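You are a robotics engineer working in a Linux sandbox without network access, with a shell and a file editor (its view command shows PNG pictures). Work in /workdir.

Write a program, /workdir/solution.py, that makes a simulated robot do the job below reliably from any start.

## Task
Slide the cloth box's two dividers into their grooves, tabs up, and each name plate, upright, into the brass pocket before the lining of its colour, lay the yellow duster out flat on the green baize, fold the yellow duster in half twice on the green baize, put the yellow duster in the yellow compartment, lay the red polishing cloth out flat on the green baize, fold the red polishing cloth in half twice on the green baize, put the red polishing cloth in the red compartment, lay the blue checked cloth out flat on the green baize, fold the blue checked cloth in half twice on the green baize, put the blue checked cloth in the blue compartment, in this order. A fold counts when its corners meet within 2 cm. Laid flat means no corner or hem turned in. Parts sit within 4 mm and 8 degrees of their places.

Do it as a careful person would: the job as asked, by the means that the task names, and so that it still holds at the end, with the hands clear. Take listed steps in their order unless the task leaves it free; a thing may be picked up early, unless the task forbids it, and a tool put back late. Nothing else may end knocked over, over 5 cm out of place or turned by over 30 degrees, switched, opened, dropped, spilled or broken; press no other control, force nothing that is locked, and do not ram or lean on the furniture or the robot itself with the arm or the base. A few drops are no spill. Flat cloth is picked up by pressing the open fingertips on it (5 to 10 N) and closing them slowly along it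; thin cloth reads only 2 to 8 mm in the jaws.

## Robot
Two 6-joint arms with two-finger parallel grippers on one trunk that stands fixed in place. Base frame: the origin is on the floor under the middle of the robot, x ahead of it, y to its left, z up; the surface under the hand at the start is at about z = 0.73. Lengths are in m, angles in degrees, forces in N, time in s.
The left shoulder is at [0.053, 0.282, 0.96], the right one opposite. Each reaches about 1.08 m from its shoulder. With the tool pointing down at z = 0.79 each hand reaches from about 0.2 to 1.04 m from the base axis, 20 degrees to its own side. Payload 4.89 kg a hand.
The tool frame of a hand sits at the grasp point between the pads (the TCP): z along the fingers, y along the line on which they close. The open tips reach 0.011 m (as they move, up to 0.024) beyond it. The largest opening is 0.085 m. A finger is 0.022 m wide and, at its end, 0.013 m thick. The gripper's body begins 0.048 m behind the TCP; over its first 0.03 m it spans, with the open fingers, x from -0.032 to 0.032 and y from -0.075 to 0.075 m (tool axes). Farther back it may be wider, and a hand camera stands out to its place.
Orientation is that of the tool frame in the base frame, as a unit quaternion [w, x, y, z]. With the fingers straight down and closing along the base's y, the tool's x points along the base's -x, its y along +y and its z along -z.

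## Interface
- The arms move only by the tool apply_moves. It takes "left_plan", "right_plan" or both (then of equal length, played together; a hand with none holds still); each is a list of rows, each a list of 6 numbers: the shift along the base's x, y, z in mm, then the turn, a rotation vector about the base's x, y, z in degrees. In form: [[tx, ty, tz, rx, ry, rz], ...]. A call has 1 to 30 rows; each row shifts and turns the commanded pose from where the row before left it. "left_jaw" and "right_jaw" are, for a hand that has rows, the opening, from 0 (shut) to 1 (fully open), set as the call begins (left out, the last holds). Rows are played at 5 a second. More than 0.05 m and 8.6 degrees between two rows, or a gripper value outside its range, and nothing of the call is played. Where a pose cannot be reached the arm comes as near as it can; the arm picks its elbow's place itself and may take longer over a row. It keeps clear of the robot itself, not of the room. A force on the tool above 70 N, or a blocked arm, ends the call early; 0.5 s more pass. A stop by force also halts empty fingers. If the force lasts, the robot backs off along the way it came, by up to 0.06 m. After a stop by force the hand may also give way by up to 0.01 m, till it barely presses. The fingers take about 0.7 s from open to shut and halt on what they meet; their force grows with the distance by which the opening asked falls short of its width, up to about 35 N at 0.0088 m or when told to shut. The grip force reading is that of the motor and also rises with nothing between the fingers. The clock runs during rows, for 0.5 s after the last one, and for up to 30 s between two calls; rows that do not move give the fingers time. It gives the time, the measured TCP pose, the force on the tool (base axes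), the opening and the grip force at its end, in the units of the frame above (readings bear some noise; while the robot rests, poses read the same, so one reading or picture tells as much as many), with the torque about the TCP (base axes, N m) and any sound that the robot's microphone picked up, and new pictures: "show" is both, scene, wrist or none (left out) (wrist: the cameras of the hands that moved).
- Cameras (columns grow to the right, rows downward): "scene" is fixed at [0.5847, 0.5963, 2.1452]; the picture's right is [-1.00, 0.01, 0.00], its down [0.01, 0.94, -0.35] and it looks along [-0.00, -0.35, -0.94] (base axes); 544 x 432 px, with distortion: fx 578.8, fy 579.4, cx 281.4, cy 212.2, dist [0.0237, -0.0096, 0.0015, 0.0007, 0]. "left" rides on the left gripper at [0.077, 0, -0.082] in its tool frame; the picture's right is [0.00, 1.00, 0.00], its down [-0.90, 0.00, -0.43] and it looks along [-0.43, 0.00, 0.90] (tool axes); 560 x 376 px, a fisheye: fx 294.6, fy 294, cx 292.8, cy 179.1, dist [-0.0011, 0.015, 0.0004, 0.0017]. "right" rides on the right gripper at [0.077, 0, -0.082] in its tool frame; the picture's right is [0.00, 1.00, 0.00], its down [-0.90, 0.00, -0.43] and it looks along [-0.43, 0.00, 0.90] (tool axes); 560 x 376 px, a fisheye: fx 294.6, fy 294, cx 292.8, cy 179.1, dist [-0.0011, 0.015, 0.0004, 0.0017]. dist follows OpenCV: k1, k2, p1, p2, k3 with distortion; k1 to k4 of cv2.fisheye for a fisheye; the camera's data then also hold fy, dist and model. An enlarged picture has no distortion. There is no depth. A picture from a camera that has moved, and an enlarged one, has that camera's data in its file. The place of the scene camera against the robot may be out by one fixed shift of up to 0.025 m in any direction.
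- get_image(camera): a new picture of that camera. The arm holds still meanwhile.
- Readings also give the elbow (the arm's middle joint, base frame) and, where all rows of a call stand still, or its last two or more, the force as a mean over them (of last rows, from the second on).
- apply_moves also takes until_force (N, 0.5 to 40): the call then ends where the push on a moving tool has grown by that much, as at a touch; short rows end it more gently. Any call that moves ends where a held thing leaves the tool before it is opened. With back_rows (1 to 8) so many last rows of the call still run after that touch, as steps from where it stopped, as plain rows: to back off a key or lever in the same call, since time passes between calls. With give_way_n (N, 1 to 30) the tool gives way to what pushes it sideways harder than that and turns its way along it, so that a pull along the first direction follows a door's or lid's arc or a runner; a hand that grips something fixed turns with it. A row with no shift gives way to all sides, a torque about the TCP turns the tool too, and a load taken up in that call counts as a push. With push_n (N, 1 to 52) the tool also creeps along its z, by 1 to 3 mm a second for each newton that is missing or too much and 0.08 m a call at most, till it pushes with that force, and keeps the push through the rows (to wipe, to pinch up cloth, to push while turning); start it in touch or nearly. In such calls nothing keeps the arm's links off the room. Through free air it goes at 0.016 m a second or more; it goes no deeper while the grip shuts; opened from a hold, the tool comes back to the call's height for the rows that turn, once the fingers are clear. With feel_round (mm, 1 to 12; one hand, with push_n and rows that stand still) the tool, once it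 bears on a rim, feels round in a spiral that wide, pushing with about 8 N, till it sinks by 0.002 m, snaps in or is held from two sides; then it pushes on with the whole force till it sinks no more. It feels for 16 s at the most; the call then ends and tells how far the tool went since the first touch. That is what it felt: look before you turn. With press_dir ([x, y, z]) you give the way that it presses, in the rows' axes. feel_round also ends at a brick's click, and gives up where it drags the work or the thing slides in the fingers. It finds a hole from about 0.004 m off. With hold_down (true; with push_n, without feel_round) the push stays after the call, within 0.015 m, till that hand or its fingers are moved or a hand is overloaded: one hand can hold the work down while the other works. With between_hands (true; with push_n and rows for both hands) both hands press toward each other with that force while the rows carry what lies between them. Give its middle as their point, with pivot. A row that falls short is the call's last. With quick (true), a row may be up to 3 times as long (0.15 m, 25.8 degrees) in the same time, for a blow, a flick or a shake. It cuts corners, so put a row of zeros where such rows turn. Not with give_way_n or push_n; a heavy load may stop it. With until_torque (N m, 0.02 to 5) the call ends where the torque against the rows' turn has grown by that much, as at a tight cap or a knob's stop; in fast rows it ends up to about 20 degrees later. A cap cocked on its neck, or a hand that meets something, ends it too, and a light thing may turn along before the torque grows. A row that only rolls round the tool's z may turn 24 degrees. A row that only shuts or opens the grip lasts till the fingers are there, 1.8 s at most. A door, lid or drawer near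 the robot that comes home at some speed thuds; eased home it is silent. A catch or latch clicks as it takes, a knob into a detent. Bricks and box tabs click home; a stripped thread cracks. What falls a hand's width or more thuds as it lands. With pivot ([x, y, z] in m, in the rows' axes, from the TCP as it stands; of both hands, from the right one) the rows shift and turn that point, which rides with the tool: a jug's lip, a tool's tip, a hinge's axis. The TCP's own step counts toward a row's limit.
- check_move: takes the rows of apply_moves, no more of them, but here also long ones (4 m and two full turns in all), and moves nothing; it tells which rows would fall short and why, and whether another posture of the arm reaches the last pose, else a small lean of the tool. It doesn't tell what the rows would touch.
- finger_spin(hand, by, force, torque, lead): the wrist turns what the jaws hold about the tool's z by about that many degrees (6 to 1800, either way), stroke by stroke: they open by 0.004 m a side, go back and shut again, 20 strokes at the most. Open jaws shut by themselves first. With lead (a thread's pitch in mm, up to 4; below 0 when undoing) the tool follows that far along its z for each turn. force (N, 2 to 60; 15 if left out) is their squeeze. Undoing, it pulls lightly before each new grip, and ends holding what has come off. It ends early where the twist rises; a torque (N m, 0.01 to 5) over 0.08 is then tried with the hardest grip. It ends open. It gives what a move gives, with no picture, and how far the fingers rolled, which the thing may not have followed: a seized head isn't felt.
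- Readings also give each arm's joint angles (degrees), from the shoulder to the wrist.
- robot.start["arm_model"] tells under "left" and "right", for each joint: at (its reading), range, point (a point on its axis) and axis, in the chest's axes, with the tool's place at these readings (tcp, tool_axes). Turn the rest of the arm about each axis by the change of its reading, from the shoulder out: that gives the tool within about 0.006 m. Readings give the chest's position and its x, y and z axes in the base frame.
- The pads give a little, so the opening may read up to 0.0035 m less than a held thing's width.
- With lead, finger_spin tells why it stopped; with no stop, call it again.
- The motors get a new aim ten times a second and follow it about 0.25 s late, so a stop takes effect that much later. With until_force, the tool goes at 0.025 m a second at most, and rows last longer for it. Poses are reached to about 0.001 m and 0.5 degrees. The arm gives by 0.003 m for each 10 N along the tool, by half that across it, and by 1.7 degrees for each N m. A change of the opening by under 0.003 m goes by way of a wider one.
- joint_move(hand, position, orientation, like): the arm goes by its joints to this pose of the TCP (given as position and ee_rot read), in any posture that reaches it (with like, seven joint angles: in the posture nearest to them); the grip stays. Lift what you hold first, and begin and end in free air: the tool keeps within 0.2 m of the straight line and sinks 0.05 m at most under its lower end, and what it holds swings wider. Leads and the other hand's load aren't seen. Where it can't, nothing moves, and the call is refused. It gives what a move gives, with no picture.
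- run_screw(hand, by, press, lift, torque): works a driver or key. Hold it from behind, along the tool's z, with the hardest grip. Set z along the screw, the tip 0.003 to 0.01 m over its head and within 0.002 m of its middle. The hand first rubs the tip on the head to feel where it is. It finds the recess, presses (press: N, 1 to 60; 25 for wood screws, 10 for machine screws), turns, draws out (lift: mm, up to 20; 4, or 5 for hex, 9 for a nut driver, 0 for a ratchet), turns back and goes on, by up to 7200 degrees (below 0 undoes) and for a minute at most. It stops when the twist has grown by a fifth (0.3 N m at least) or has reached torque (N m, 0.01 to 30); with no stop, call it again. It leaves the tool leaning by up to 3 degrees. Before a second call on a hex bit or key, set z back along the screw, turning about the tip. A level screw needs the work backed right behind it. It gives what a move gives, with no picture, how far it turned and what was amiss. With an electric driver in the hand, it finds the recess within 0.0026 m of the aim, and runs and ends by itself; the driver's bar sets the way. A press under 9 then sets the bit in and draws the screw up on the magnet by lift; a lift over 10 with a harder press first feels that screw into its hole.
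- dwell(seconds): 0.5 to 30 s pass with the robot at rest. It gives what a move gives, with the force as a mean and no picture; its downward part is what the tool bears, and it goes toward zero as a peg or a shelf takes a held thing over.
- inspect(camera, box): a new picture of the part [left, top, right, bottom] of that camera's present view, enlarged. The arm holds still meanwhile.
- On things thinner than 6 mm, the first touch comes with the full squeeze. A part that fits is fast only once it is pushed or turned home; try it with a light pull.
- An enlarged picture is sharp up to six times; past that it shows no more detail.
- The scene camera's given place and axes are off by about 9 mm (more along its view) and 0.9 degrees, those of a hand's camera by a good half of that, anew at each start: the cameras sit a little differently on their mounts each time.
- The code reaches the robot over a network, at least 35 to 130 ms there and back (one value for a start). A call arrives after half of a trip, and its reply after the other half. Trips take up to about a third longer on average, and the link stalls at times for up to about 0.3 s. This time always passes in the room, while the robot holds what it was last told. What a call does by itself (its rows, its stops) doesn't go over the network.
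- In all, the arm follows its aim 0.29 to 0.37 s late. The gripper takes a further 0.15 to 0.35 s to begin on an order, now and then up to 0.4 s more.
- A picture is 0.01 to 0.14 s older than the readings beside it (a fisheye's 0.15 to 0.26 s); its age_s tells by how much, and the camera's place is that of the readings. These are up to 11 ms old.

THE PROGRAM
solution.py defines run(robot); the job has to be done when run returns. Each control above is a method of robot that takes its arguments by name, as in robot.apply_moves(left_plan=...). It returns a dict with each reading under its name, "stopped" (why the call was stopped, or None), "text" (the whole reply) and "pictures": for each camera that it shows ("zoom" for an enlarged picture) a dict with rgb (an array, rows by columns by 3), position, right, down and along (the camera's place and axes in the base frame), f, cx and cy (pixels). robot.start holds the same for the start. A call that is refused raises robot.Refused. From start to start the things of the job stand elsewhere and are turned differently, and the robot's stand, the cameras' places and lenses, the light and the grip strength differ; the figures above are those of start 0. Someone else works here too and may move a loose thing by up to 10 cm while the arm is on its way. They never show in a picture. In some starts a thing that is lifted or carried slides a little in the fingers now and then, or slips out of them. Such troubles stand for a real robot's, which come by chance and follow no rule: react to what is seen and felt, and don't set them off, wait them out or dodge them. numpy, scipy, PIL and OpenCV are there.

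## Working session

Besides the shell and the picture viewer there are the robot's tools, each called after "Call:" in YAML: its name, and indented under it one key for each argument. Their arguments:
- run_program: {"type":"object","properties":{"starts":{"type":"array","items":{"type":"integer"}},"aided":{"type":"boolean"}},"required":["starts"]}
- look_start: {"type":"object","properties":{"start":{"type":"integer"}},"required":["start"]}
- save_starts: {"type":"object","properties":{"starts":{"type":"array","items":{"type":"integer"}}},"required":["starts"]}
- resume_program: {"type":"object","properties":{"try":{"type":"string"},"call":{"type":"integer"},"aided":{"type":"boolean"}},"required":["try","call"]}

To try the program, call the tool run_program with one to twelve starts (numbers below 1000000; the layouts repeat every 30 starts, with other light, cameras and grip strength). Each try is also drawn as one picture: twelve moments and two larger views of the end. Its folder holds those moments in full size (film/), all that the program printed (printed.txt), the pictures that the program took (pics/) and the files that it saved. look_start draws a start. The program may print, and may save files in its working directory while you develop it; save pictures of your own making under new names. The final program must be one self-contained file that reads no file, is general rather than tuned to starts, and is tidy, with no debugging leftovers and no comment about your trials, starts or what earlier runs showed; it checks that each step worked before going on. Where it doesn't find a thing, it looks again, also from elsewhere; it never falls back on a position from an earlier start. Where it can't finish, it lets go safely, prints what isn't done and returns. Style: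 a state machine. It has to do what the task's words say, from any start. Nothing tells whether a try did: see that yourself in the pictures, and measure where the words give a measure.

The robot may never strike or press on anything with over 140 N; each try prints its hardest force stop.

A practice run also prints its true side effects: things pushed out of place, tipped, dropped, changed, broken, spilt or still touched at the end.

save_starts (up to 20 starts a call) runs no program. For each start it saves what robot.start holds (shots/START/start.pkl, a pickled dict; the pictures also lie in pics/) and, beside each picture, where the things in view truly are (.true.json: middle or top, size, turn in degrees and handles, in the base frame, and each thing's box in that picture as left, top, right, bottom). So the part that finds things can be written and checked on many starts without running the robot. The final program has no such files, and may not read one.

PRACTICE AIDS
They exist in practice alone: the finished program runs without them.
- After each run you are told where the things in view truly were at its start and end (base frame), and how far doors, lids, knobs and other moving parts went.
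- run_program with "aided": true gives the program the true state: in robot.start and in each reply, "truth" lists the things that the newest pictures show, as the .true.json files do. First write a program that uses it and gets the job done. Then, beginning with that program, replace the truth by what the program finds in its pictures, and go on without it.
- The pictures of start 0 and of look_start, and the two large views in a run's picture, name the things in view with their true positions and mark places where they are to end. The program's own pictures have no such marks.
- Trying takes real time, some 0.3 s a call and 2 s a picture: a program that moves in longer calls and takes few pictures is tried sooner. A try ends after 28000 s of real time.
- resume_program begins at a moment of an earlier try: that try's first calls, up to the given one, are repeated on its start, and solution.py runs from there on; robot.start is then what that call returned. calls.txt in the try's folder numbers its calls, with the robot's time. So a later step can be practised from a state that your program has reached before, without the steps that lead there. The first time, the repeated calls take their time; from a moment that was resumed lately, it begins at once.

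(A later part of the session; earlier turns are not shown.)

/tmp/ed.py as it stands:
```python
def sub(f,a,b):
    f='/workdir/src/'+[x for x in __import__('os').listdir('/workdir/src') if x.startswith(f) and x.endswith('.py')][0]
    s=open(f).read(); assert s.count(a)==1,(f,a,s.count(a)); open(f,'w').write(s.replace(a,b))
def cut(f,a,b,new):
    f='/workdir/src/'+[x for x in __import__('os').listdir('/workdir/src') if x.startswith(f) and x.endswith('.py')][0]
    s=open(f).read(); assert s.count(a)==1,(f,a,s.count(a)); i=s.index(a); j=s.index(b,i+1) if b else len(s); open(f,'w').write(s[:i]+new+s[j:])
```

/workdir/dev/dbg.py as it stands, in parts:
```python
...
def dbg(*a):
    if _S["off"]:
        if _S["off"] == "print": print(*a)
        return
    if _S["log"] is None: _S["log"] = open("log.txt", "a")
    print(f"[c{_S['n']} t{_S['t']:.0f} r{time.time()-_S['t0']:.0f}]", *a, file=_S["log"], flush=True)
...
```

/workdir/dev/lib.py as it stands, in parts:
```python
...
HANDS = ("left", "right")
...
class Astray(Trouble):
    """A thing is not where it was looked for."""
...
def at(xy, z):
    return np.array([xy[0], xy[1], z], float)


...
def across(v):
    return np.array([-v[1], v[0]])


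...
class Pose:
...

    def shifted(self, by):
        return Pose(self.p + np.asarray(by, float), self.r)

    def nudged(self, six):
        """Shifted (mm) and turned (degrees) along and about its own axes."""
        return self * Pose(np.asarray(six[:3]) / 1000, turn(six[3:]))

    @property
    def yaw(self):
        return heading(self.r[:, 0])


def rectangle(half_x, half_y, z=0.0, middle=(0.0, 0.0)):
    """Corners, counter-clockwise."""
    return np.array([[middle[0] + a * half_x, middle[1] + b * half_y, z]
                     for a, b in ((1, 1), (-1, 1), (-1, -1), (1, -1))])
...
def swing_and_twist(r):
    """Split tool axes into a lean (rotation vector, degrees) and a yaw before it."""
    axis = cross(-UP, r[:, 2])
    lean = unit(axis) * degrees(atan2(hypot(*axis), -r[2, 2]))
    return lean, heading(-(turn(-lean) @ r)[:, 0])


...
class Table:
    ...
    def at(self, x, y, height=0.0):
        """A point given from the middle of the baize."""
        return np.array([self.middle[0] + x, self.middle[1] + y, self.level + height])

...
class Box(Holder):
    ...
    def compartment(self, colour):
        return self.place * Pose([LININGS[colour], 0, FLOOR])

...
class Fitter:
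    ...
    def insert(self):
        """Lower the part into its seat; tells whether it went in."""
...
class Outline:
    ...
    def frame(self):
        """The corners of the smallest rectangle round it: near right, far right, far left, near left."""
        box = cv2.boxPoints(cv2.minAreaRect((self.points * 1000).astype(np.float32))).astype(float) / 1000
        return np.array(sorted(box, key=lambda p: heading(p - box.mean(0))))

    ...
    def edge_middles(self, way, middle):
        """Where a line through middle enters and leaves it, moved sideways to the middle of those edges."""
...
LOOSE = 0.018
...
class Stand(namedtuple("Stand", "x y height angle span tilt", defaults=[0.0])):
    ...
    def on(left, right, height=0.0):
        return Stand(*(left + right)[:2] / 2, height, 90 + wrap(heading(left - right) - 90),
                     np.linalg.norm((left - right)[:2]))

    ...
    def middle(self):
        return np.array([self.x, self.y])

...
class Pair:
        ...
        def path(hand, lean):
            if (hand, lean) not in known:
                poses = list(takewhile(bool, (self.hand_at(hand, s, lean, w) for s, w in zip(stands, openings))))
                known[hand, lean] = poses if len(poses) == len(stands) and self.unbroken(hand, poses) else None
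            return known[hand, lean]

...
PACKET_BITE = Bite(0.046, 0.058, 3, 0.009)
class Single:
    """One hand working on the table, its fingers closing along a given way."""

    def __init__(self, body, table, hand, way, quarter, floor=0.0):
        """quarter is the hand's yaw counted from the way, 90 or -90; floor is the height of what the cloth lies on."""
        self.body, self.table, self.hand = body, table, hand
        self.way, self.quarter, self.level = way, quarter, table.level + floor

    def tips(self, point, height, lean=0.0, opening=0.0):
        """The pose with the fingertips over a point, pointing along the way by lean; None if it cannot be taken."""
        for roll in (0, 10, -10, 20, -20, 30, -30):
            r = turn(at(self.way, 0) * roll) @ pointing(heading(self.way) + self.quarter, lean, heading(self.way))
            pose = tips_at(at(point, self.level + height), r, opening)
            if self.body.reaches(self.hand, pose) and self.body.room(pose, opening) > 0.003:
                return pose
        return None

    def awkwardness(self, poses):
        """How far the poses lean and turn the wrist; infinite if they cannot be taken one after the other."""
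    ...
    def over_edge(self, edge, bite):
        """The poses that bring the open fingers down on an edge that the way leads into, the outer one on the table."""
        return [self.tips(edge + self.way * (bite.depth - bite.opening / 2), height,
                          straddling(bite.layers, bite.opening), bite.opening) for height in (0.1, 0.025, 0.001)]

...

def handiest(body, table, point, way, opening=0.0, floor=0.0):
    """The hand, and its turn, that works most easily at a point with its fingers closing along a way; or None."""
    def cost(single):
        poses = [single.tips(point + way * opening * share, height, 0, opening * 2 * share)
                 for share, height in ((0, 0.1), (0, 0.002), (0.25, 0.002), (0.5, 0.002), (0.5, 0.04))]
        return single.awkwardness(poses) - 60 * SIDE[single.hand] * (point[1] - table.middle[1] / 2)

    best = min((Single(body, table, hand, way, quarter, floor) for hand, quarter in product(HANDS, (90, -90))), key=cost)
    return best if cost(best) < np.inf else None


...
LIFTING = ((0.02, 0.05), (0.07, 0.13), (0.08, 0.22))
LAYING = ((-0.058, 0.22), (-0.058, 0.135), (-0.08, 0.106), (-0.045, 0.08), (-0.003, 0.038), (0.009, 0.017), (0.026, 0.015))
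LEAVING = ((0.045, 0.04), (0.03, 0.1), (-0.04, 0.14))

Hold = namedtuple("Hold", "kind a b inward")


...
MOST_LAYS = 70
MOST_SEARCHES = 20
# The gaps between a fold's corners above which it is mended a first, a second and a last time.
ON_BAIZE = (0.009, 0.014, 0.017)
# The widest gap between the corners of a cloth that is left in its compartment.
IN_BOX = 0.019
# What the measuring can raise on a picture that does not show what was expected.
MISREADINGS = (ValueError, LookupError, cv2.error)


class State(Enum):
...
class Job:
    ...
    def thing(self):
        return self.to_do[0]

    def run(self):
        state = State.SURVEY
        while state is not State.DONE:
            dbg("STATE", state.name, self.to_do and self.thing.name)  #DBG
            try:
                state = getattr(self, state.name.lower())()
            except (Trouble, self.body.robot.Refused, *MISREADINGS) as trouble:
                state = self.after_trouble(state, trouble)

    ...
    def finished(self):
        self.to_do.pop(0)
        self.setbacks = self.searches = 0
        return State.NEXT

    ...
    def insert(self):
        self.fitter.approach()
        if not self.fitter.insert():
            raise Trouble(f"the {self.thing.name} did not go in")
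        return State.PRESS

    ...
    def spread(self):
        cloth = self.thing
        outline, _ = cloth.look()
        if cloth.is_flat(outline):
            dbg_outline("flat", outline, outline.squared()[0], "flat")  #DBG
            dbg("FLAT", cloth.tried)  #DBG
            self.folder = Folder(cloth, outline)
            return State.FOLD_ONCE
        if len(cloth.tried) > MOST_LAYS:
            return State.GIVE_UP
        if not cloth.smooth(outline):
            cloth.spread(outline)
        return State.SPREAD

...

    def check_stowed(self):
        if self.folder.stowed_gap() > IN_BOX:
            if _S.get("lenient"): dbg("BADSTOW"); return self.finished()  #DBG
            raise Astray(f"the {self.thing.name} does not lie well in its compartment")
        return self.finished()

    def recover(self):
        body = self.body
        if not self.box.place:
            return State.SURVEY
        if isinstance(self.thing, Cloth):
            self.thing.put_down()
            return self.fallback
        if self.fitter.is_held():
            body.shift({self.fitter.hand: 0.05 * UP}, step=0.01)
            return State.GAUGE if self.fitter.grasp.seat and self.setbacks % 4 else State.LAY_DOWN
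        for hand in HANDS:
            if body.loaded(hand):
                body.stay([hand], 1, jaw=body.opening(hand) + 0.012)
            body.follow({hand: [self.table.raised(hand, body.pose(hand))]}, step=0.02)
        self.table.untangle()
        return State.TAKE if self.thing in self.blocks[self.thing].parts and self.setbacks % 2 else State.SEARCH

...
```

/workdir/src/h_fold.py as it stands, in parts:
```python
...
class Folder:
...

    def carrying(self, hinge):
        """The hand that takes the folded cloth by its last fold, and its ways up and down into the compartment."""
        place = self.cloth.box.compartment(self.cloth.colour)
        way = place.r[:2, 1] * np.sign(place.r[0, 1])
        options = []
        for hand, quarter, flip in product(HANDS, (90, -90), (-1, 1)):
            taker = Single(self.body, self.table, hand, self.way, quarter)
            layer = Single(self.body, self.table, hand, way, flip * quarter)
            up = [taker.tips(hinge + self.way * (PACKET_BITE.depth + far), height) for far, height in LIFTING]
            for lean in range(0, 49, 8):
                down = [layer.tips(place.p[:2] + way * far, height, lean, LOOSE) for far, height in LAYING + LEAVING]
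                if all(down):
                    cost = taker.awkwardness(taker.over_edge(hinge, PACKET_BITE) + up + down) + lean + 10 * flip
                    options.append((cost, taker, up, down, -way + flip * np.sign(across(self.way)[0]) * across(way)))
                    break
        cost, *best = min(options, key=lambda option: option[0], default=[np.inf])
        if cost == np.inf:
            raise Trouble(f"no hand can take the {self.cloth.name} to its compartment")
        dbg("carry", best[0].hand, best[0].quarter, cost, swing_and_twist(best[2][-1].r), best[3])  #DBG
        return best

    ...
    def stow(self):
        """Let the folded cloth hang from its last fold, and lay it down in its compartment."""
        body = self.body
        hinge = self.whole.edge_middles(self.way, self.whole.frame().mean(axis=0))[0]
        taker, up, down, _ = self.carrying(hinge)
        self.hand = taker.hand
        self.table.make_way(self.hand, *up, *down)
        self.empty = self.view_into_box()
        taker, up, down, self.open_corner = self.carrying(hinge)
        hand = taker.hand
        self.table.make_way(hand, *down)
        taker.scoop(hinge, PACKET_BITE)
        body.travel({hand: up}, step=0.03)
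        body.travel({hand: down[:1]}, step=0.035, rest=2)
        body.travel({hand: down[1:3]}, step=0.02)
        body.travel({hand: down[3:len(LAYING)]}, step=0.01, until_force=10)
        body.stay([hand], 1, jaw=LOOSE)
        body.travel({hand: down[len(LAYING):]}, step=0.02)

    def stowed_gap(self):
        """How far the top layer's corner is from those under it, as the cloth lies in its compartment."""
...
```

View /workdir/v/a.png

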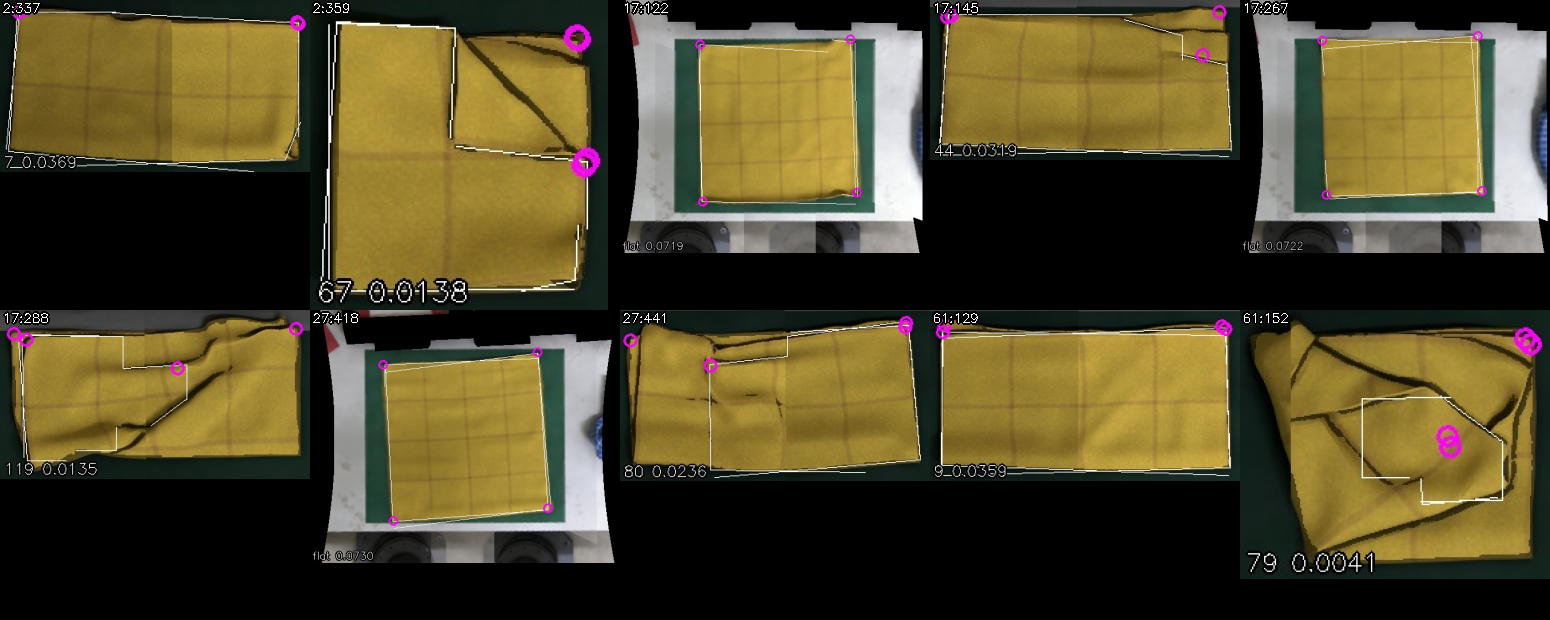

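```bash
cd /workdir; cp -r src /tmp/src_036pre; cat dev/ed.py | head -30; python3 - <<'E'
import sys; sys.path.insert(0,'dev')
from ed import *
sub('f_','''        """quarter is the hand's yaw counted from the way, 90 or -90; floor is the height of what the cloth lies on."""
        self.body, self.table, self.hand = body, table, hand
        self.way, self.quarter, self.level = way, quarter, table.level + floor
''','''        """quarter is the hand's yaw counted from the way, 90 or -90."""
        self.body, self.table, self.hand = body, table, hand
        self.way, self.quarter = way, quarter
''')
sub('f_','way, quarter, floor=0.0):','way, quarter):')
sub('f_','at(point, self.level + height)','at(point, self.table.level + height)')
sub('f_','opening=0.0, floor=0.0):','opening=0.0):')
sub('f_','hand, way, quarter, floor) for','hand, way, quarter) for')
sub('g_','''LEAVING = ((0.045, 0.04), (0.03, 0.1), (-0.04, 0.14))
''','''LEAVING = ((0.045, 0.04), (0.03, 0.1), (-0.04, 0.14))
# A folded cloth is carried this far off its middle, toward the side where its layers are loose.
OFF_MIDDLE = 0.015
''')
cut('h_','    def carrying(self, hinge):','        cost, *best = min(','''    def carrying(self):
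        """The hand that takes the folded cloth by its last fold, where it does, its ways up and down into the
        compartment, and the way in which the cloth's four corners will then lie from its middle."""
        place = self.cloth.box.compartment(self.cloth.colour)
        way, loose_side = place.r[:2, 1] * np.sign(place.r[0, 1]), np.sign(across(self.way)[0])
        hinge = self.whole.edge_middles(self.way, self.whole.frame().mean(axis=0))[0] + OFF_MIDDLE * loose_side * across(self.way)
        options = []
        for hand, quarter, flip in product(HANDS, (90, -90), (-1, 1)):
            taker = Single(self.body, self.table, hand, self.way, quarter)
            layer, aside = Single(self.body, self.table, hand, way, flip * quarter), flip * loose_side * across(way)
            up = [taker.tips(hinge + self.way * (PACKET_BITE.depth + far), height) for far, height in LIFTING]
            for lean in range(0, 49, 8):
                down = [layer.tips(place.p[:2] + way * far + OFF_MIDDLE * aside, height, lean, LOOSE)
                        for far, height in LAYING + LEAVING]
                if all(down):
                    cost = taker.awkwardness(taker.over_edge(hinge, PACKET_BITE) + up + down) + lean + 10 * flip
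                    options.append((cost, taker, hinge, up, down, aside - way))
                    break
''')
sub('h_','swing_and_twist(best[2][-1].r), best[3])','swing_and_twist(best[3][-1].r), best[4])')
sub('h_','''        hinge = self.whole.edge_middles(self.way, self.whole.frame().mean(axis=0))[0]
        taker, up, down, _ = self.carrying(hinge)
''','''        taker, _, up, down, _ = self.carrying()
''')
sub('h_','taker, up, down, self.open_corner = self.carrying(hinge)','taker, hinge, up, down, self.open_corner = self.carrying()')
sub('z_','''MOST_SEARCHES = 20
''','''MOST_SEARCHES = 20
# The time after which the job is given up, and the time that is kept in hand for each cloth still to be done.
MOST_TIME = 3000
TIME_PER_CLOTH = 420
''')
sub('z_','''# What the measuring can raise on a picture that does not show what was expected.
MISREADINGS = (ValueError, LookupError, cv2.error)
''','')
sub('z_','''    def run(self):
        state = State.SURVEY
''','''    @property
    def time_left(self):
        return MOST_TIME - self.body.readings["t"]

    def run(self):
        """Go from state to state. A failed check, a refused call and a picture that defies measuring are all setbacks."""
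        state = State.SURVEY
''')
sub('z_','except (Trouble, self.body.robot.Refused, *MISREADINGS) as trouble:\n','''except Exception as trouble:
                if not isinstance(trouble, Trouble): dbg("BUG", __import__("traceback").format_exc())  #DBG
''')
sub('z_','if len(cloth.tried) > MOST_LAYS:','if len(cloth.tried) > MOST_LAYS or self.time_left < 0:')
cut('z_','    def check_stowed(self):','    def recover(self):','''    def check_stowed(self):
        gap = self.folder.stowed_gap()
        if gap > IN_BOX:
            if gap == np.inf or self.time_left > TIME_PER_CLOTH * len(self.to_do):
                raise Astray(f"the {self.thing.name} does not lie well in its compartment")
            print(f"Not done: the corners of the {self.thing.name} lie {gap * 1000:.0f} mm apart in its compartment")
        return self.finished()

''')
E
sed -n '/def carrying/,/return best/p' src/h_fold.py; cat dev/dbg.py | head -70
```

```text
def sub(f,a,b):
    f='/workdir/src/'+[x for x in __import__('os').listdir('/workdir/src') if x.startswith(f) and x.endswith('.py')][0]
    s=open(f).read(); assert s.count(a)==1,(f,a,s.count(a)); open(f,'w').write(s.replace(a,b))
def cut(f,a,b,new):
    f='/workdir/src/'+[x for x in __import__('os').listdir('/workdir/src') if x.startswith(f) and x.endswith('.py')][0]
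    s=open(f).read(); assert s.count(a)==1,(f,a,s.count(a)); i=s.index(a); j=s.index(b,i+1) if b else len(s); open(f,'w').write(s[:i]+new+s[j:])
    def carrying(self):
        """The hand that takes the folded cloth by its last fold, where it does, its ways up and down into the
        compartment, and the way in which the cloth's four corners will then lie from its middle."""
        place = self.cloth.box.compartment(self.cloth.colour)
        way, loose_side = place.r[:2, 1] * np.sign(place.r[0, 1]), np.sign(across(self.way)[0])
        hinge = self.whole.edge_middles(self.way, self.whole.frame().mean(axis=0))[0] + OFF_MIDDLE * loose_side * across(self.way)
        options = []
        for hand, quarter, flip in product(HANDS, (90, -90), (-1, 1)):
            taker = Single(self.body, self.table, hand, self.way, quarter)
            layer, aside = Single(self.body, self.table, hand, way, flip * quarter), flip * loose_side * across(way)
            up = [taker.tips(hinge + self.way * (PACKET_BITE.depth + far), height) for far, height in LIFTING]
            for lean in range(0, 49, 8):
                down = [layer.tips(place.p[:2] + way * far + OFF_MIDDLE * aside, height, lean, LOOSE)
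                        for far, height in LAYING + LEAVING]
                if all(down):
                    cost = taker.awkwardness(taker.over_edge(hinge, PACKET_BITE) + up + down) + lean + 10 * flip
                    options.append((cost, taker, hinge, up, down, aside - way))
                    break
        cost, *best = min(options, key=lambda option: option[0], default=[np.inf])
        if cost == np.inf:
            raise Trouble(f"no hand can take the {self.cloth.name} to its compartment")
        dbg("carry", best[0].hand, best[0].quarter, cost, swing_and_twist(best[3][-1].r), best[4])  #DBG
        return best
import os, pickle, sys, time, re
import numpy as np, cv2
np.set_printoptions(precision=4, suppress=True, linewidth=220)
_S = {"log": None, "n": 0, "t0": time.time(), "t": 0, "v": 0, "im": 0, "off": False}
def dbg(*a):
    if _S["off"]:
        if _S["off"] == "print": print(*a)
        return
    if _S["log"] is None: _S["log"] = open("log.txt", "a")
    print(f"[c{_S['n']} t{_S['t']:.0f} r{time.time()-_S['t0']:.0f}]", *a, file=_S["log"], flush=True)
def dbg_call(body, plans, jaws, options):
    r = body.readings; _S["n"] += 1; _S["t"] = r["t"]
    extra = [l[:170] for l in r["text"].split("\n") if not l.startswith(("left_", "right_", "t:", "chest", "left joints", "right joints", "stops so far"))]
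    o = ""
    for k, p in plans.items():
        h = k[:-5]
        o += f" {h[0].upper()}{len(p)} {np.array(r[h+'_position'])} F{r.get(h+'_mean force', r[h+'_contact_force'])} T{r[h+'_wrist_torque']} w{r[h+'_opening']*1000:.1f}"
    for h, g in (_S.pop("goal", None) or {}).items():
        o += f" err{h[0]}{np.round((np.array(r[h+'_position']) - g) * 1000, 1)}"
    dbg("  mv", o, options or "", extra or "")
def dbg_view(camera, picture, mount, grip=None):
    _S["n"] += 1; _S["v"] += 1
    os.makedirs("views", exist_ok=True)
    p = dict(picture); p["rgb"] = cv2.imencode(".png", p["rgb"])[1]
    pickle.dump((camera, p, mount, grip and (grip[0].p, grip[0].r, grip[1])), open(f"views/{_S['n']:04d}.pkl", "wb"))
    dbg("  look", camera)
def load_view(f):
    camera, p, mount, *g = pickle.load(open(f, "rb")); p["rgb"] = cv2.imdecode(p["rgb"], 1)
    load_view.grip = g[0] if g else None
    return camera, p, mount
def dbg_image(name, rgb):
    if _S["off"]:
        _S["last"] = rgb; return
    os.makedirs("dbg", exist_ok=True); _S["im"] += 1
    cv2.imwrite(f"dbg/{_S['n']:04d}_{_S['im']:03d}_{name}.jpg", np.ascontiguousarray(np.clip(rgb, 0, 255).astype(np.uint8)[..., ::-1]), [cv2.IMWRITE_JPEG_QUALITY, 92])
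def start_number():
    m = re.search(r"start(\d+)", os.getcwd()); return int(m.group(1)) if m else -1
def dbg_save(name, obj):
    pickle.dump(obj, open(name, "wb"))

def get_view(L, f):
    c, p, m = load_view(f); g = load_view.grip
    if len(m) == 6:
        m = np.r_[m, pickle.load(open("/workdir/dev/cal/gains.pkl", "rb"))[int(re.search(r"start(\d+)", f).group(1)), c]]
    return L.View(c, p, m[:6], m[6:], g and (L.Pose(g[0], g[1]), g[2]))
def dbg_outline(name, outline, marks=(), text=""):
    im = np.ascontiguousarray(outline.picture).astype(np.uint8); P = outline.plan
    px = lambda p: tuple(int(round(v)) for v in P.pixel(p))
    for c in getattr(outline, "corners", []):
        for u, L in c.legs: cv2.line(im, px(c.tip), px(c.tip + u * L), (255, 255, 255), 1)
    for m in marks: cv2.circle(im, px(m), 7, (255, 0, 255), 2)
    im = np.ascontiguousarray(im[::-1, ::-1])
    cv2.putText(im, f"{text} {outline.area:.4f}", (4, im.shape[0] - 6), 0, 0.6, (0, 0, 0), 3)
    cv2.putText(im, f"{text} {outline.area:.4f}", (4, im.shape[0] - 6), 0, 0.6, (255, 255, 255), 1)
    dbg_image(name, im)
def dbg_goal(body, paths):
    _S["goal"] = {h: p[-1].p for h, p in paths.items()}
def spy(name, hand="left"):
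    if _S.get("spy"): _S["spy"](name, hand)
def dbg_fit(views, edges, place, finds):
    _S["fit"] = (views, edges, place, finds)
def fit_picture(k=0, scale=1):
    views, edges, place, finds = _S["fit"]; v = views[k]
    im = cv2.resize(v.rgb.astype(np.uint8), None, fx=scale, fy=scale, interpolation=cv2.INTER_CUBIC); P = lambda p: np.round(((p + 0.5) * scale - 0.5) * 16).astype(np.int32)
    for i in set(finds[k][:, 0].astype(int)) | {i for i, e in enumerate(edges) if e.hull is None}:
        cv2.polylines(im, [P(v.project(place(np.linspace(edges[i].a, edges[i].b, 10))))], False, (0, 255, 255), 1, cv2.LINE_AA, 4)
    for r in finds[k]: cv2.circle(im, tuple(int(x) for x in P(r[2:4])), 16, (255, 0, 255), -1, cv2.LINE_AA, 4)
    return im
def dbg_shot(name, k=0):
    im = fit_picture(k); s = 560 / im.shape[1]
```

```bash
cd /workdir; cat src/b_robot.py
```

```text
# ---------------------------------------------------------------- the arms

WIDEST = 0.085
CAMERA = np.array([0.077, 0.0, -0.082])
HAND_BALLS = np.array([[0, 0.03, 0.005, 0.02], [0, -0.03, 0.005, 0.02], [0, 0.04, -0.04, 0.027],
                       [0, -0.04, -0.04, 0.027], [0, 0.03, -0.075, 0.036], [0, -0.03, -0.075, 0.036],
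                       [0.082, 0, -0.092, 0.028], [-0.045, 0, -0.11, 0.024], [0, 0, -0.115, 0.045],
                       [0, 0, -0.16, 0.046], [0, 0, -0.2, 0.05], [0, 0, -0.26, 0.05]])
FINGER_BALLS = 4
CHAIN = np.vstack([np.linspace(a, b, n) for a, b, n in zip(np.eye(4), np.eye(4)[1:], (4, 5, 11))])


def tip_reach(opening):
    """How far the fingertips stand beyond the TCP at this opening."""
    return np.sqrt(0.057 ** 2 - (opening / 2 - 0.005) ** 2) - 0.0325


@lru_cache(maxsize=64)
def hand_points(opening):
    """Points on the outside of the fingers, the gripper's body and the camera, in the tool's frame."""
    tip, half = tip_reach(opening), opening / 2
    profile = np.array([[half, tip], [half + 0.013, tip], [half + 0.015, tip - 0.033],
                        [half + 0.036, tip - 0.052], [0.066 + 0.1 * opening, -0.075]])
    line = np.vstack([np.linspace(a, b, n, endpoint=False) for a, b, n in zip(profile, profile[1:], (2, 4, 3, 6))])
    fingers = [(x * (1 + 12 * (tip - z)), side * y, z) for x in (-0.011, 0, 0.011) for side in (-1, 1) for y, z in line]
    palm = product((-0.036, 0, 0.036), (-0.024, -0.008, 0.008, 0.024), (-0.049,))
    camera = product((0.055, 0.07, 0.085, 0.104), (-0.024, -0.008, 0.008, 0.024), (-0.07,))
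    return np.array([*fingers, *palm, *camera])


def tips_at(point, r, opening):
    """The pose that has the middle of the fingertips over point, and their lowest edge at its height."""
    lowest = 0.011 * abs(r[2, 0]) + (opening / 2 + 0.013) * abs(r[2, 1])
    return Pose(np.asarray(point) - tip_reach(opening) * r[:, 2] + lowest * UP, r)


def straddling(layers, opening):
    """The lean at which one fingertip rests on so many layers of cloth, and the other on the table beside them."""
    return min(degrees(0.00095 * layers / (max(opening, 0.006) + 0.013)), 9.0)


def swing_and_twist(r):
    """Split tool axes into a lean (rotation vector, degrees) and a yaw before it."""
    axis = cross(-UP, r[:, 2])
    lean = unit(axis) * degrees(atan2(hypot(*axis), -r[2, 2]))
    return lean, heading(-(turn(-lean) @ r)[:, 0])


class Arm:
    """What one arm can reach, worked out from the robot's own model of it."""

    def __init__(self, model, chest):
        points = np.array(model["point"]) + chest
        pitch = np.array(model["axis"][1])
        tcp = np.array(model["tcp"]) + chest

        def in_plane(v):
            return np.linalg.norm(v - pitch * (v @ pitch))

        self.base = points[0]
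        self.offset = (points[5] - points[0]) @ pitch
        self.upper, self.fore = in_plane(points[3] - points[1]), in_plane(points[4] - points[3])
        self.crank = in_plane(points[6] - points[5] - np.array(model["axis"][6])
                              * ((points[6] - points[5]) @ model["axis"][6]))
        self.hand_length = abs((tcp - points[5]) @ model["axis"][6])

    def wrist(self, pose):
        return pose.p - self.hand_length * pose.r[:, 2]

    def heading(self, pose):
        out = (self.wrist(pose) - self.base)[:2]
        return heading(out) - degrees(np.arcsin(self.offset / max(hypot(*out), abs(self.offset))))

    def links(self, pose):
        """The axis of the arm's bending joints, that of the wrist's middle one, and the forearm's end."""
        pitch = at(across(toward(self.heading(pose))), 0)
        crank = unit(cross(pose.r[:, 2], pitch))
        return pitch, crank, self.wrist(pose) - self.crank * crank - self.offset * pitch

    def slack(self, pose):
        """Room left before a joint's end, in metres; below zero the pose is out of reach."""
        pitch, crank, end = self.links(pose)
        length = np.linalg.norm(end - self.base)
        roll = np.degrees(np.arccos(np.clip(-pose.r[:, 0] @ crank, -1, 1)))
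        return min(self.upper + self.fore - 0.012 - length, length - 0.17, (168 - roll) / 500,
                   (0.9 - abs(pose.r[:, 2] @ pitch)) / 4)

    def balls(self, pose):
        """Balls (x, y, z, radius) that fill the hand and the forearm."""
        pitch, crank, end = self.links(pose)
        length = np.linalg.norm(end - self.base)
        along = (end - self.base) / length
        run = (length ** 2 + self.upper ** 2 - self.fore ** 2) / (2 * length)
        elbow = self.base + run * along + np.sqrt(max(self.upper ** 2 - run ** 2, 0)) * cross(along, pitch)
        joints = [self.wrist(pose), end + self.offset * pitch, end, elbow]
        chain = CHAIN @ joints
        return np.vstack([np.column_stack([pose(HAND_BALLS[:, :3]), HAND_BALLS[:, 3]]),
                          np.column_stack([chain, np.full(len(chain), 0.055)])])

    def yaw(self, pose):
        """The tool's yaw, counted so that equal steps of it do not cross the wrist's stop."""
        ahead = self.heading(pose)
        return ahead + wrap(swing_and_twist(pose.r)[1] - ahead)

    def between(self, a, b, steps):
        """Poses from a to b, both included, in equal steps."""
        ends = [np.r_[pose.p, swing_and_twist(pose.r)[0], self.yaw(pose)] for pose in (a, b)]
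        return [Pose(n[:3], turn(n[3:6]) @ pointing(n[6])) for n in np.linspace(*ends, steps + 1)]


class Body:
    """The robot: moves by poses, and takes pictures with corrected cameras."""

    def __init__(self, robot):
        self.robot = robot
        self.readings = robot.start
        chest = np.array(robot.start["chest position"])
        self.arms = {hand: Arm(robot.start["arm_model"][hand], chest) for hand in HANDS}
        self.mounts = {camera: np.zeros(6) for camera in HANDS + ("scene",)}
        self.gains = {camera: np.ones(3) for camera in self.mounts}
        self.jaws = {hand: WIDEST for hand in HANDS}
        self.obstacles = {}
        self.wall = np.inf

    def pose(self, hand):
        w, x, y, z = self.readings[hand + "_ee_rot"]
        return Pose(self.readings[hand + "_position"], Rotation.from_quat([x, y, z, w]).as_matrix())

    def opening(self, hand):
        return self.readings[hand + "_opening"]

    def is_at(self, hand, pose, distance=0.015, angle=5.0):
        here = self.pose(hand)
        return np.linalg.norm(here.p - pose.p) < distance and np.linalg.norm(turn_between(here.r, pose.r)) < angle

    def force(self, hand):
        return np.array(self.readings.get(hand + "_mean force", self.readings[hand + "_contact_force"]))

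    def reaches(self, hand, pose):
        """Whether an arm can take this pose and stay off the wall behind the table."""
        arm = self.arms[hand]
        if arm.slack(pose) <= 0:
            return False
        return pose.p[0] < self.wall - 0.25 or np.max(arm.balls(pose)[FINGER_BALLS:] @ [1, 0, 0, 1]) < self.wall

    def passable(self, paths):
        """Whether the robot itself finds these paths in reach, from where its hands are."""
        rows = self.rows_along(paths, 0.5, 60.0)
        try:
            reply = self.robot.check_move(**{hand + "_plan": np.array(r[:30]).tolist() for hand, r in rows.items()})
        except self.robot.Refused:
            return False
        dbg("check", reply["text"][:150])  #DBG
        return "every row is in reach" in reply["text"]

    def clearance(self, poses):
        """The gap between the two arms at these poses."""
        a, b = (self.arms[hand].balls(poses[hand]) for hand in HANDS)
        return np.min(np.linalg.norm(a[:, None, :3] - b[:, :3], axis=2) - a[:, None, 3] - b[:, 3])

    def gap(self, points, without=()):
        """The gap between these points and the nearest obstacle; obstacles are lists of (pose, half size)."""
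        middle, gap = points.mean(axis=0), np.inf
        for name, blocks in self.obstacles.items():
            for place, half in blocks if name not in without else ():
                if np.max(np.abs((middle - place.p) @ place.r) - half) < 0.13:
                    out = np.abs((points - place.p) @ place.r) - half
                    gap = min(gap, np.min(np.linalg.norm(np.maximum(out, 0), axis=1) + np.minimum(out.max(axis=1), 0)))
        return gap

    def room(self, pose, opening, without=()):
        """The gap round a hand at this pose."""
        return self.gap(pose(hand_points(opening)), without)

    def outward(self, hand, point):
        return heading(np.asarray(point)[:2] - self.arms[hand].base[:2])

    def play(self, rows, jaws=None, **options):
        """Play rows for one hand or both; tells whether they ran to their end."""
        count = max(len(r) for r in rows.values())
        rows = {hand: list(r) + [np.zeros(6)] * (count - len(r)) for hand, r in rows.items()}
        orders = {hand + "_jaw": float(np.clip(width / WIDEST, 0, 1)) for hand, width in (jaws or {}).items()}
        self.jaws.update(jaws or {})
        for first in range(0, count, 30):
            plans = {hand + "_plan": [[float(v) for v in row] for row in r[first:first + 30]]
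                     for hand, r in rows.items()}
            self.readings = self.robot.apply_moves(**plans, **orders, **options)
            orders = {}
            dbg_call(self, plans, jaws, options)  #DBG
            if self.readings["stopped"]:
                return False
        return True

    def rows_along(self, paths, step, swing):
        """Rows that lead each hand through its poses, the hands keeping step with each other."""
        rows = {hand: [] for hand in paths}
        last = {hand: self.pose(hand) for hand in paths}
        for goals in zip(*paths.values()):
            goals = dict(zip(paths, goals))
            count = 1
            for hand, goal in goals.items():
                marks = self.arms[hand].between(last[hand], goal, 4)
                angle = 4.1 * max(np.linalg.norm(turn_between(a.r, b.r)) for a, b in zip(marks, marks[1:]))
                count = max(count, np.linalg.norm(goal.p - last[hand].p) / step, angle / swing)
            count = int(np.ceil(count))
            for hand, goal in goals.items():
                marks = self.arms[hand].between(last[hand], goal, count)
                rows[hand] += [np.r_[(b.p - a.p) * 1000, turn_between(a.r, b.r)] for a, b in zip(marks, marks[1:])]
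            last = goals
        return rows

    def follow(self, paths, step=0.045, swing=8.0, jaws=None, rest=0, **options):
        """Lead hands through lists of poses; tells whether no stop came in between."""
        rows = self.rows_along(paths, step, swing)
        dbg_goal(self, paths)  #DBG
        for hand in rows:
            rows[hand] += [np.zeros(6)] * rest
        return self.play(rows, jaws, **options)

    def travel(self, paths, **how):
        """Follow paths through free air, and make sure that the hands arrive."""
        done = self.follow(paths, **how)
        for hand, path in paths.items():
            if not (done and self.is_at(hand, path[-1])):
                raise Trouble(f"the {hand} hand did not get where it was sent")

    def hurry(self, paths, **how):
        """Travel well above the table, briskly if the hands are empty."""
        pace = {} if any(self.loaded(hand) for hand in paths) else {"step": 0.08, "swing": 17.0, "quick": True}
        self.travel(paths, **pace, **how)

    def shift(self, shifts, step=0.045, jaws=None, **options):
        """Shift hands from their commanded places."""
        count = max(1, int(np.ceil(max(np.linalg.norm(s) for s in shifts.values()) / step)))
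        return self.play({hand: [np.r_[np.asarray(s) * 1000 / count, 0, 0, 0]] * count
                          for hand, s in shifts.items()}, jaws, **options)

    def stay(self, hands, rows=1, jaw=None, **options):
        jaws = None if jaw is None else {hand: jaw for hand in hands}
        return self.play({hand: [np.zeros(6)] * rows for hand in hands}, jaws, **options)

    def press(self, hands):
        """Bear down with the fingertips on what lies just under them."""
        for _ in range(6):
            if all(self.force(hand)[2] > 3 for hand in hands):
                break
            self.stay(hands, 2, push_n=7)

    def pinch(self, hands):
        """Press the open fingertips down on cloth, and close them along it."""
        self.press(hands)
        self.stay(hands, 2, jaw=0, push_n=7)

    def sweep(self, ways, first, last, layers=0):
        """Pressing down, go from one opening to another with one finger at rest; ways point to the other finger.

        If the finger at rest stands on layers of cloth, the hand leans so that the other one stays on the table.
        """
        openings = np.linspace(first, last, int(np.ceil(abs(last - first) / 0.012)) + 1)
        for before, after in zip(openings, openings[1:]):
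            lean = straddling(layers, after) - straddling(layers, before)
            rows = {hand: [np.r_[way * 500 * (after - before), 0, across(way) * lean, 0], np.zeros(6)]
                    for hand, way in ways.items()}
            self.play(rows, {hand: after for hand in ways}, push_n=9 if layers and after < before else 7)

    def drag(self, shifts):
        """Press the shut fingertips on cloth, slide it along by these shifts, and lift them off."""
        self.press(list(shifts))
        self.shift({hand: at(shift, 0) for hand, shift in shifts.items()}, step=0.005, push_n=5)
        self.shift({hand: 0.04 * UP for hand in shifts})

    def loaded(self, hand):
        """Whether the fingers are shut on something."""
        return self.jaws[hand] == 0 and self.opening(hand) > 0.0006

    def look(self, camera, box=None):
        if box is None:
            reply = self.robot.get_image(camera=camera)
            _S["truth"] = reply.get("truth"); note_truth(reply)  #DBG
            picture = reply["pictures"][camera]
        else:
            picture = self.robot.inspect(camera=camera, box=[int(v) for v in box])["pictures"]["zoom"]
        grip = (self.pose(camera), self.opening(camera)) if camera in HANDS else None
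        dbg_view(camera, picture, np.r_[self.mounts[camera], self.gains[camera]], grip)  #DBG
        return View(camera, picture, self.mounts[camera], self.gains[camera], grip)

    def zoom(self, view, points, margin=0.015):
        """An enlargement, from a camera that still has this view, of these points and a margin round them."""
        pixels = view.project(np.asarray(points)[:, None] + margin * np.vstack([np.eye(3), -np.eye(3)])).reshape(-1, 2)
        low = np.clip(pixels.min(0), 0, view.size - 20)
        return self.look(view.camera, [*low, *np.clip(pixels.max(0), low + 19, view.size - 1)])

    def viewpoint(self, hand, target, distance, yaw=0.0, off_axis=15.0, lean=0.0, azimuth=None):
        """A pose from which the hand's camera sees target, off_axis degrees from the fingers' way."""
        sight = turn([0, -off_axis, 0]) @ UP
        away = self.outward(hand, target)
        for more in range(0, 61, 3):
            r = pointing(yaw, lean, yaw if azimuth is None else azimuth)
            r = turn(at(-across(toward(away)), 0) * more) @ r
            pose = Pose(np.asarray(target) - r @ (distance * sight + CAMERA), r)
            if self.reaches(hand, pose):
                return pose
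        raise Trouble(f"the {hand} hand cannot get a view of that place")

    def stance(self, hand, point, yaw=0.0, lean=0.0, azimuth=0.0):
        """A pose with the TCP at point, leaned away from the shoulder no more than it takes."""
        away = at(-across(toward(self.outward(hand, point))), 0)
        for more in range(0, 76, 3):
            pose = Pose(point, turn(away * more) @ pointing(yaw, lean, azimuth))
            if self.reaches(hand, pose):
                return pose
        raise Trouble(f"the {hand} hand cannot reach that place")
```

```bash
cd /workdir; cat src/c_table.py
```

```text
# ---------------------------------------------------------------- the table

BAIZE_HALF = (0.1525, 0.175)
TABLE_HALF_WIDTH = 0.52
TABLE_DEPTH = 0.54
NOMINAL_LEVEL = 0.73


def green_middle(views):
    """The middle of the baize as these views show it, or None."""
    plan = Plan((0.1, -1.0), (1.2, 1.0), NOMINAL_LEVEL, 0.004)
    green = sum(coloured(view.colours(plan.points), "green") for view in views) > 0
    rows, columns = np.nonzero(biggest_patch(morph(green, cv2.MORPH_OPEN, 5)))
    if len(rows) * plan.cell ** 2 < 0.04:
        return None
    low = plan.place([np.percentile(columns, 0.5), np.percentile(rows, 0.5)])
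    high = plan.place([np.percentile(columns, 99.5), np.percentile(rows, 99.5)])
    if np.any(np.abs(high - low - 2 * np.array(BAIZE_HALF)) > 0.06):
        return None
    return (low + high) / 2


def calibrate(views, middle, level, level_sigma):
    """Fit the baize's place and the hand cameras' mounts to the baize's edges."""
    def mount(numbers, hand):
        return numbers[4:10] if hand == "left" else numbers[10:16]

    for view in views:
        view.pose = view.given
    fit = fit_edges(views, [Edge(a, b, between("green", "pale")) for a, b in sides(rectangle(*BAIZE_HALF))],
                    lambda numbers: Pose.flat(*numbers[:4] + (*middle, level, 0)),
                    [0.03, 0.03, level_sigma, 3] + [4, 4, 4, 0.5, 0.5, 0.5] * 2, [0.03, 0.01, 0.003, 0.001],
                    lambda numbers, view: view.given.nudged(mount(numbers, view.camera)))
    dbg("calibration", fit.numbers, fit.found)  #DBG
    if np.sort(fit.found)[1] < 60:
        raise Trouble("too little of the baize's edge was seen")
    return fit.place, {hand: mount(fit.numbers, hand) for hand in HANDS}


class Table:
    """Where the baize and the table are, and the places where idle hands wait."""

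    def __init__(self, body):
        self.body = body
        self.middle = self.level = self.near = None

    def at(self, x, y, height=0.0):
        """A point given from the middle of the baize."""
        return np.array([self.middle[0] + x, self.middle[1] + y, self.level + height])

    def shared_spot(self, height=0.0):
        """A point over the baize that both hands reach well."""
        return self.at(-0.03, np.clip(-self.middle[1], -0.07, 0.07), height)

    def waiting_pose(self, hand, busy=()):
        """Where a hand waits: high up on its own side, and well clear of these poses of the other one."""
        base, here, side = self.body.arms[hand].base, self.body.pose(hand), SIDE[hand]
        spot = self.at(-0.08, 0.44 * side, 0.25)
        spot[1] = side * max(side * spot[1], abs(base[1]) + 0.08, *(side * pose.p[1] + 0.27 for pose in busy))
        way = spot[:2] - base[:2]
        pose = self.body.stance(hand, at(base[:2] + unit(way) * np.clip(hypot(*way), 0.4, 0.75), spot[2]))
        return here if here.p[2] > spot[2] - 0.03 and side * (here.p[1] - pose.p[1]) > -0.02 else pose

    def make_way(self, hand, *poses):
        """Send the other hand out of the way of one that is to take these poses."""
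        self.send({OTHER[hand]: self.waiting_pose(OTHER[hand], [self.body.pose(hand), *poses])})

    def bring(self, hand, pose, jaw=None, rest=0, onward=()):
        """Send one hand to a pose, and the other out of its way there and on through more poses."""
        aside = self.waiting_pose(OTHER[hand], [self.body.pose(hand), pose, *onward])
        self.send({OTHER[hand]: aside, hand: pose}, None if jaw is None else {hand: jaw}, rest)

    def send(self, goals, jaws=None, rest=0):
        """Bring hands to these poses over the top of things. What is held stays held."""
        body = self.body
        jaws = {hand: width for hand, width in (jaws or {}).items() if not body.loaded(hand)}
        goals = {hand: goal for hand, goal in goals.items() if hand in jaws or not body.is_at(hand, goal)}
        if not goals:
            return
        paths = {}
        for hand, goal in goals.items():
            here = body.pose(hand)
            paths[hand] = [self.raised(hand, here), self.raised(hand, goal), goal]
        keep = [k for k in range(2) if any(
            np.linalg.norm(path[k].p - (path[2] if k else body.pose(hand)).p) > 0.005 for hand, path in paths.items())]
        paths = {hand: [path[k] for k in keep + [2]] for hand, path in paths.items()}
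        if len(paths) == 1 or body.passable(paths):
            body.hurry(paths, jaws=jaws, rest=rest)
            return
        for hand in sorted(paths, key=lambda hand: not body.passable({hand: paths[hand]})):
            body.hurry({hand: paths[hand]}, jaws={hand: jaws[hand]} if hand in jaws else None, rest=rest)

    def raised(self, hand, pose, height=0.125):
        """The pose lifted to at least this height, and drawn toward the shoulder if the arm is too short for that."""
        arm, lifted = self.body.arms[hand], Pose(at(pose.p, max(pose.p[2], self.level + height)), pose.r)
        drawn = (lifted.shifted(at(unit((arm.base - pose.p)[:2]) * far, 0)) for far in np.arange(0, 0.06, 0.005))
        return next((pose for pose in drawn if arm.slack(pose) > 0), lifted)

    def untangle(self):
        """Move the hands up and apart by small steps, one at a time, until the arms are well clear of each other."""
        body = self.body
        for _ in range(8):
            poses = {hand: body.pose(hand) for hand in HANDS}
            if body.clearance(poses) > 0.04:
                return
            steps = [{hand: poses[hand].shifted(0.04 * unit(way))} for hand in HANDS
                     for way in product((-1, 0, 1), (-1, 0, 1), (0, 1)) if any(way)]
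            for step in sorted(steps, key=lambda step: -body.clearance({**poses, **step})):
                (hand, pose), = step.items()
                if body.reaches(hand, pose) and body.room(pose, body.jaws[hand]) > 0.003 and body.passable({hand: [pose]}):
                    body.follow({hand: [pose]}, step=0.02)
                    break

    def set_down(self, hand):
        """Lower what a hand holds until it touches, let go of it, and rise."""
        body = self.body
        body.shift({hand: (self.level + 0.03 - body.pose(hand).p[2]) * UP}, step=0.005, until_force=3)
        body.stay([hand], 1, jaw=body.opening(hand) + 0.015)
        body.shift({hand: 0.08 * UP})

    def supports(self, points, margin):
        """Which of these points are over the table, at least so far from its edges."""
        (low, high), points = self.bounds, np.asarray(points)[..., :2]
        return np.all((points > low + margin) & (points < high - margin), axis=-1)

    def find_baize(self):
        body = self.body
        views = [View(camera, picture) for camera, picture in body.robot.start["pictures"].items()]
        middle = green_middle(views)
        for sideways in (0.12, 0.12, -0.2):
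            if middle is not None:
                break
            body.shift({hand: [0, sideways * SIDE[hand], 0] for hand in HANDS})
            views += [body.look(camera) for camera in HANDS + ("scene",)]
            middle = green_middle(views[-3:])
            middle = green_middle(views) if middle is None else middle
        if middle is None:
            raise Trouble("the green baize was not found")
        self.middle, self.level = middle, NOMINAL_LEVEL

    def survey(self):
        """Find the baize, calibrate both hand cameras on it, and feel the table's height."""
        body = self.body
        self.find_baize()
        views = []
        for hand in HANDS:
            poses = [body.viewpoint(hand, self.at(0, 0), distance, yaw * SIDE[hand], 17, lean)
                     for yaw, distance, lean in ((70, 0.30, 0), (0, 0.27, 14), (-70, 0.30, 0), (0, 0.37, 0))]
            self.make_way(hand, *poses)
            for pose in poses:
                self.send({hand: pose}, rest=2)
                views.append(body.look(hand))
        for hand in HANDS:
            self.balance(hand, [view for view in views if view.camera == hand])
        baize, _ = calibrate(views, self.middle, self.level, 0.02)
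        self.middle, self.level = baize.p[:2], baize.p[2]
        hand = "right" if body.reaches("right", Pose(self.at(0, -0.1, 0.1), pointing())) else "left"
        self.level = self.feel_level(hand)
        baize, mounts = calibrate(views, self.middle, self.level, 1e-6)
        self.middle = baize.p[:2]
        body.mounts.update(mounts)
        self.near = self.find_near_edge(views)
        body.wall = self.near + TABLE_DEPTH - 0.01
        dbg("table", self.middle, self.level, self.near)  #DBG
        return views

    def balance(self, camera, views):
        """Set a camera's colours, and those of its views, so that the table top beside the baize is grey."""
        points = [self.at(x, y) for x, y in product(np.linspace(-0.13, 0.13, 20), (-0.23, -0.21, 0.21, 0.23, 0.25))]
        colours = np.vstack([view.colours(points) for view in views])
        white = np.median(colours[coloured(colours, "pale")], axis=0)
        self.body.gains[camera] = white.mean() / white
        for view in views:
            view.rgb = balanced(view.rgb, self.body.gains[camera])

    def feel_level(self, hand):
        body = self.body
        spot = Pose(self.at(0, 0.1 * SIDE[hand], 0.125), pointing())
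        self.bring(hand, spot, 0.02)
        body.travel({hand: [Pose(at(spot.p, self.level + tip_reach(0.02) + 0.012), spot.r)]}, step=0.03)
        if body.shift({hand: -0.024 * UP}, step=0.003, until_force=3):
            raise Trouble("the table was not felt where it was seen")
        body.stay([hand], 3)
        level = body.pose(hand).p[2] - tip_reach(0.02)
        dbg("touch", level, body.force(hand))  #DBG
        body.shift({hand: 0.1 * UP}, jaws={hand: WIDEST})
        return level

    def find_near_edge(self, views):
        edge = Edge(at((0, 0.17), 0), at((0, -0.17), 0), lambda a, b: coloured(a, "pale") & (a.sum(-1) > 1.1 * b.sum(-1)))
        guess = Pose(self.at(-BAIZE_HALF[0] - 0.017, 0))
        return fit_edges(views, [edge], lambda numbers: guess.shifted([numbers[0], 0, 0]), [0.01], [0.008, 0.002]).place.p[0]

    @property
    def bounds(self):
        """Two opposite corners of the table top."""
        return (np.array([self.near, self.middle[1] - TABLE_HALF_WIDTH]),
                np.array([self.near + TABLE_DEPTH, self.middle[1] + TABLE_HALF_WIDTH]))

    def overview(self, ahead=0.0):
        """Four views that cover the table between them."""
        views = []
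        for sideways in (0.16, 0.4):
            self.send({hand: self.body.viewpoint(hand, self.at(ahead, sideways * SIDE[hand]), 0.48, 0, 14)
                       for hand in HANDS}, jaws={hand: WIDEST for hand in HANDS}, rest=2)
            views += [self.body.look(hand) for hand in HANDS]
        return views

    def nearest_hand(self, point):
        return min(HANDS, key=lambda hand: np.linalg.norm(self.body.arms[hand].base[:2] - point[:2]))

    def close_views(self, point, distance, apart, hand=None):
        """Two views of a point, from either side of it."""
        body, hand = self.body, hand or self.nearest_hand(point)
        views = []
        for side in sorted((-1, 1), key=lambda side: side * (point[1] - body.pose(hand).p[1])):
            pose = body.viewpoint(hand, point + [0, side * apart / 2, 0], distance, 0, 16)
            self.bring(hand, pose, WIDEST, rest=2)
            views.append(body.look(hand))
        return views

    def free(self, plan, margin=0.002, without=()):
        """The cells of a plan that no obstacle stands on."""
        mask = np.ones(plan.shape, bool)
        for name, blocks in self.body.obstacles.items():
            for place, half in blocks if name not in without else ():
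                mask &= ~plan.region(place(rectangle(*half[:2] + margin)))
        return mask

    def visible(self, view, plan):
        """The cells of a plan that a view shows, with no obstacle on or before them."""
        mask, eye, level = view.sees(plan.points), view.pose.p, plan.points[0, 0, 2]
        for blocks in self.body.obstacles.values():
            for place, half in blocks:
                corners = place(np.array(list(product(*zip(-half - 0.003, half + 0.003)))))
                if half[2] > 0.005:
                    shadow = eye + (corners - eye) * (level - eye[2]) / (corners[:, 2:] - eye[2])
                    mask &= ~plan.region(cv2.convexHull(shadow[:, :2].astype(np.float32))[:, 0])
        return mask
```

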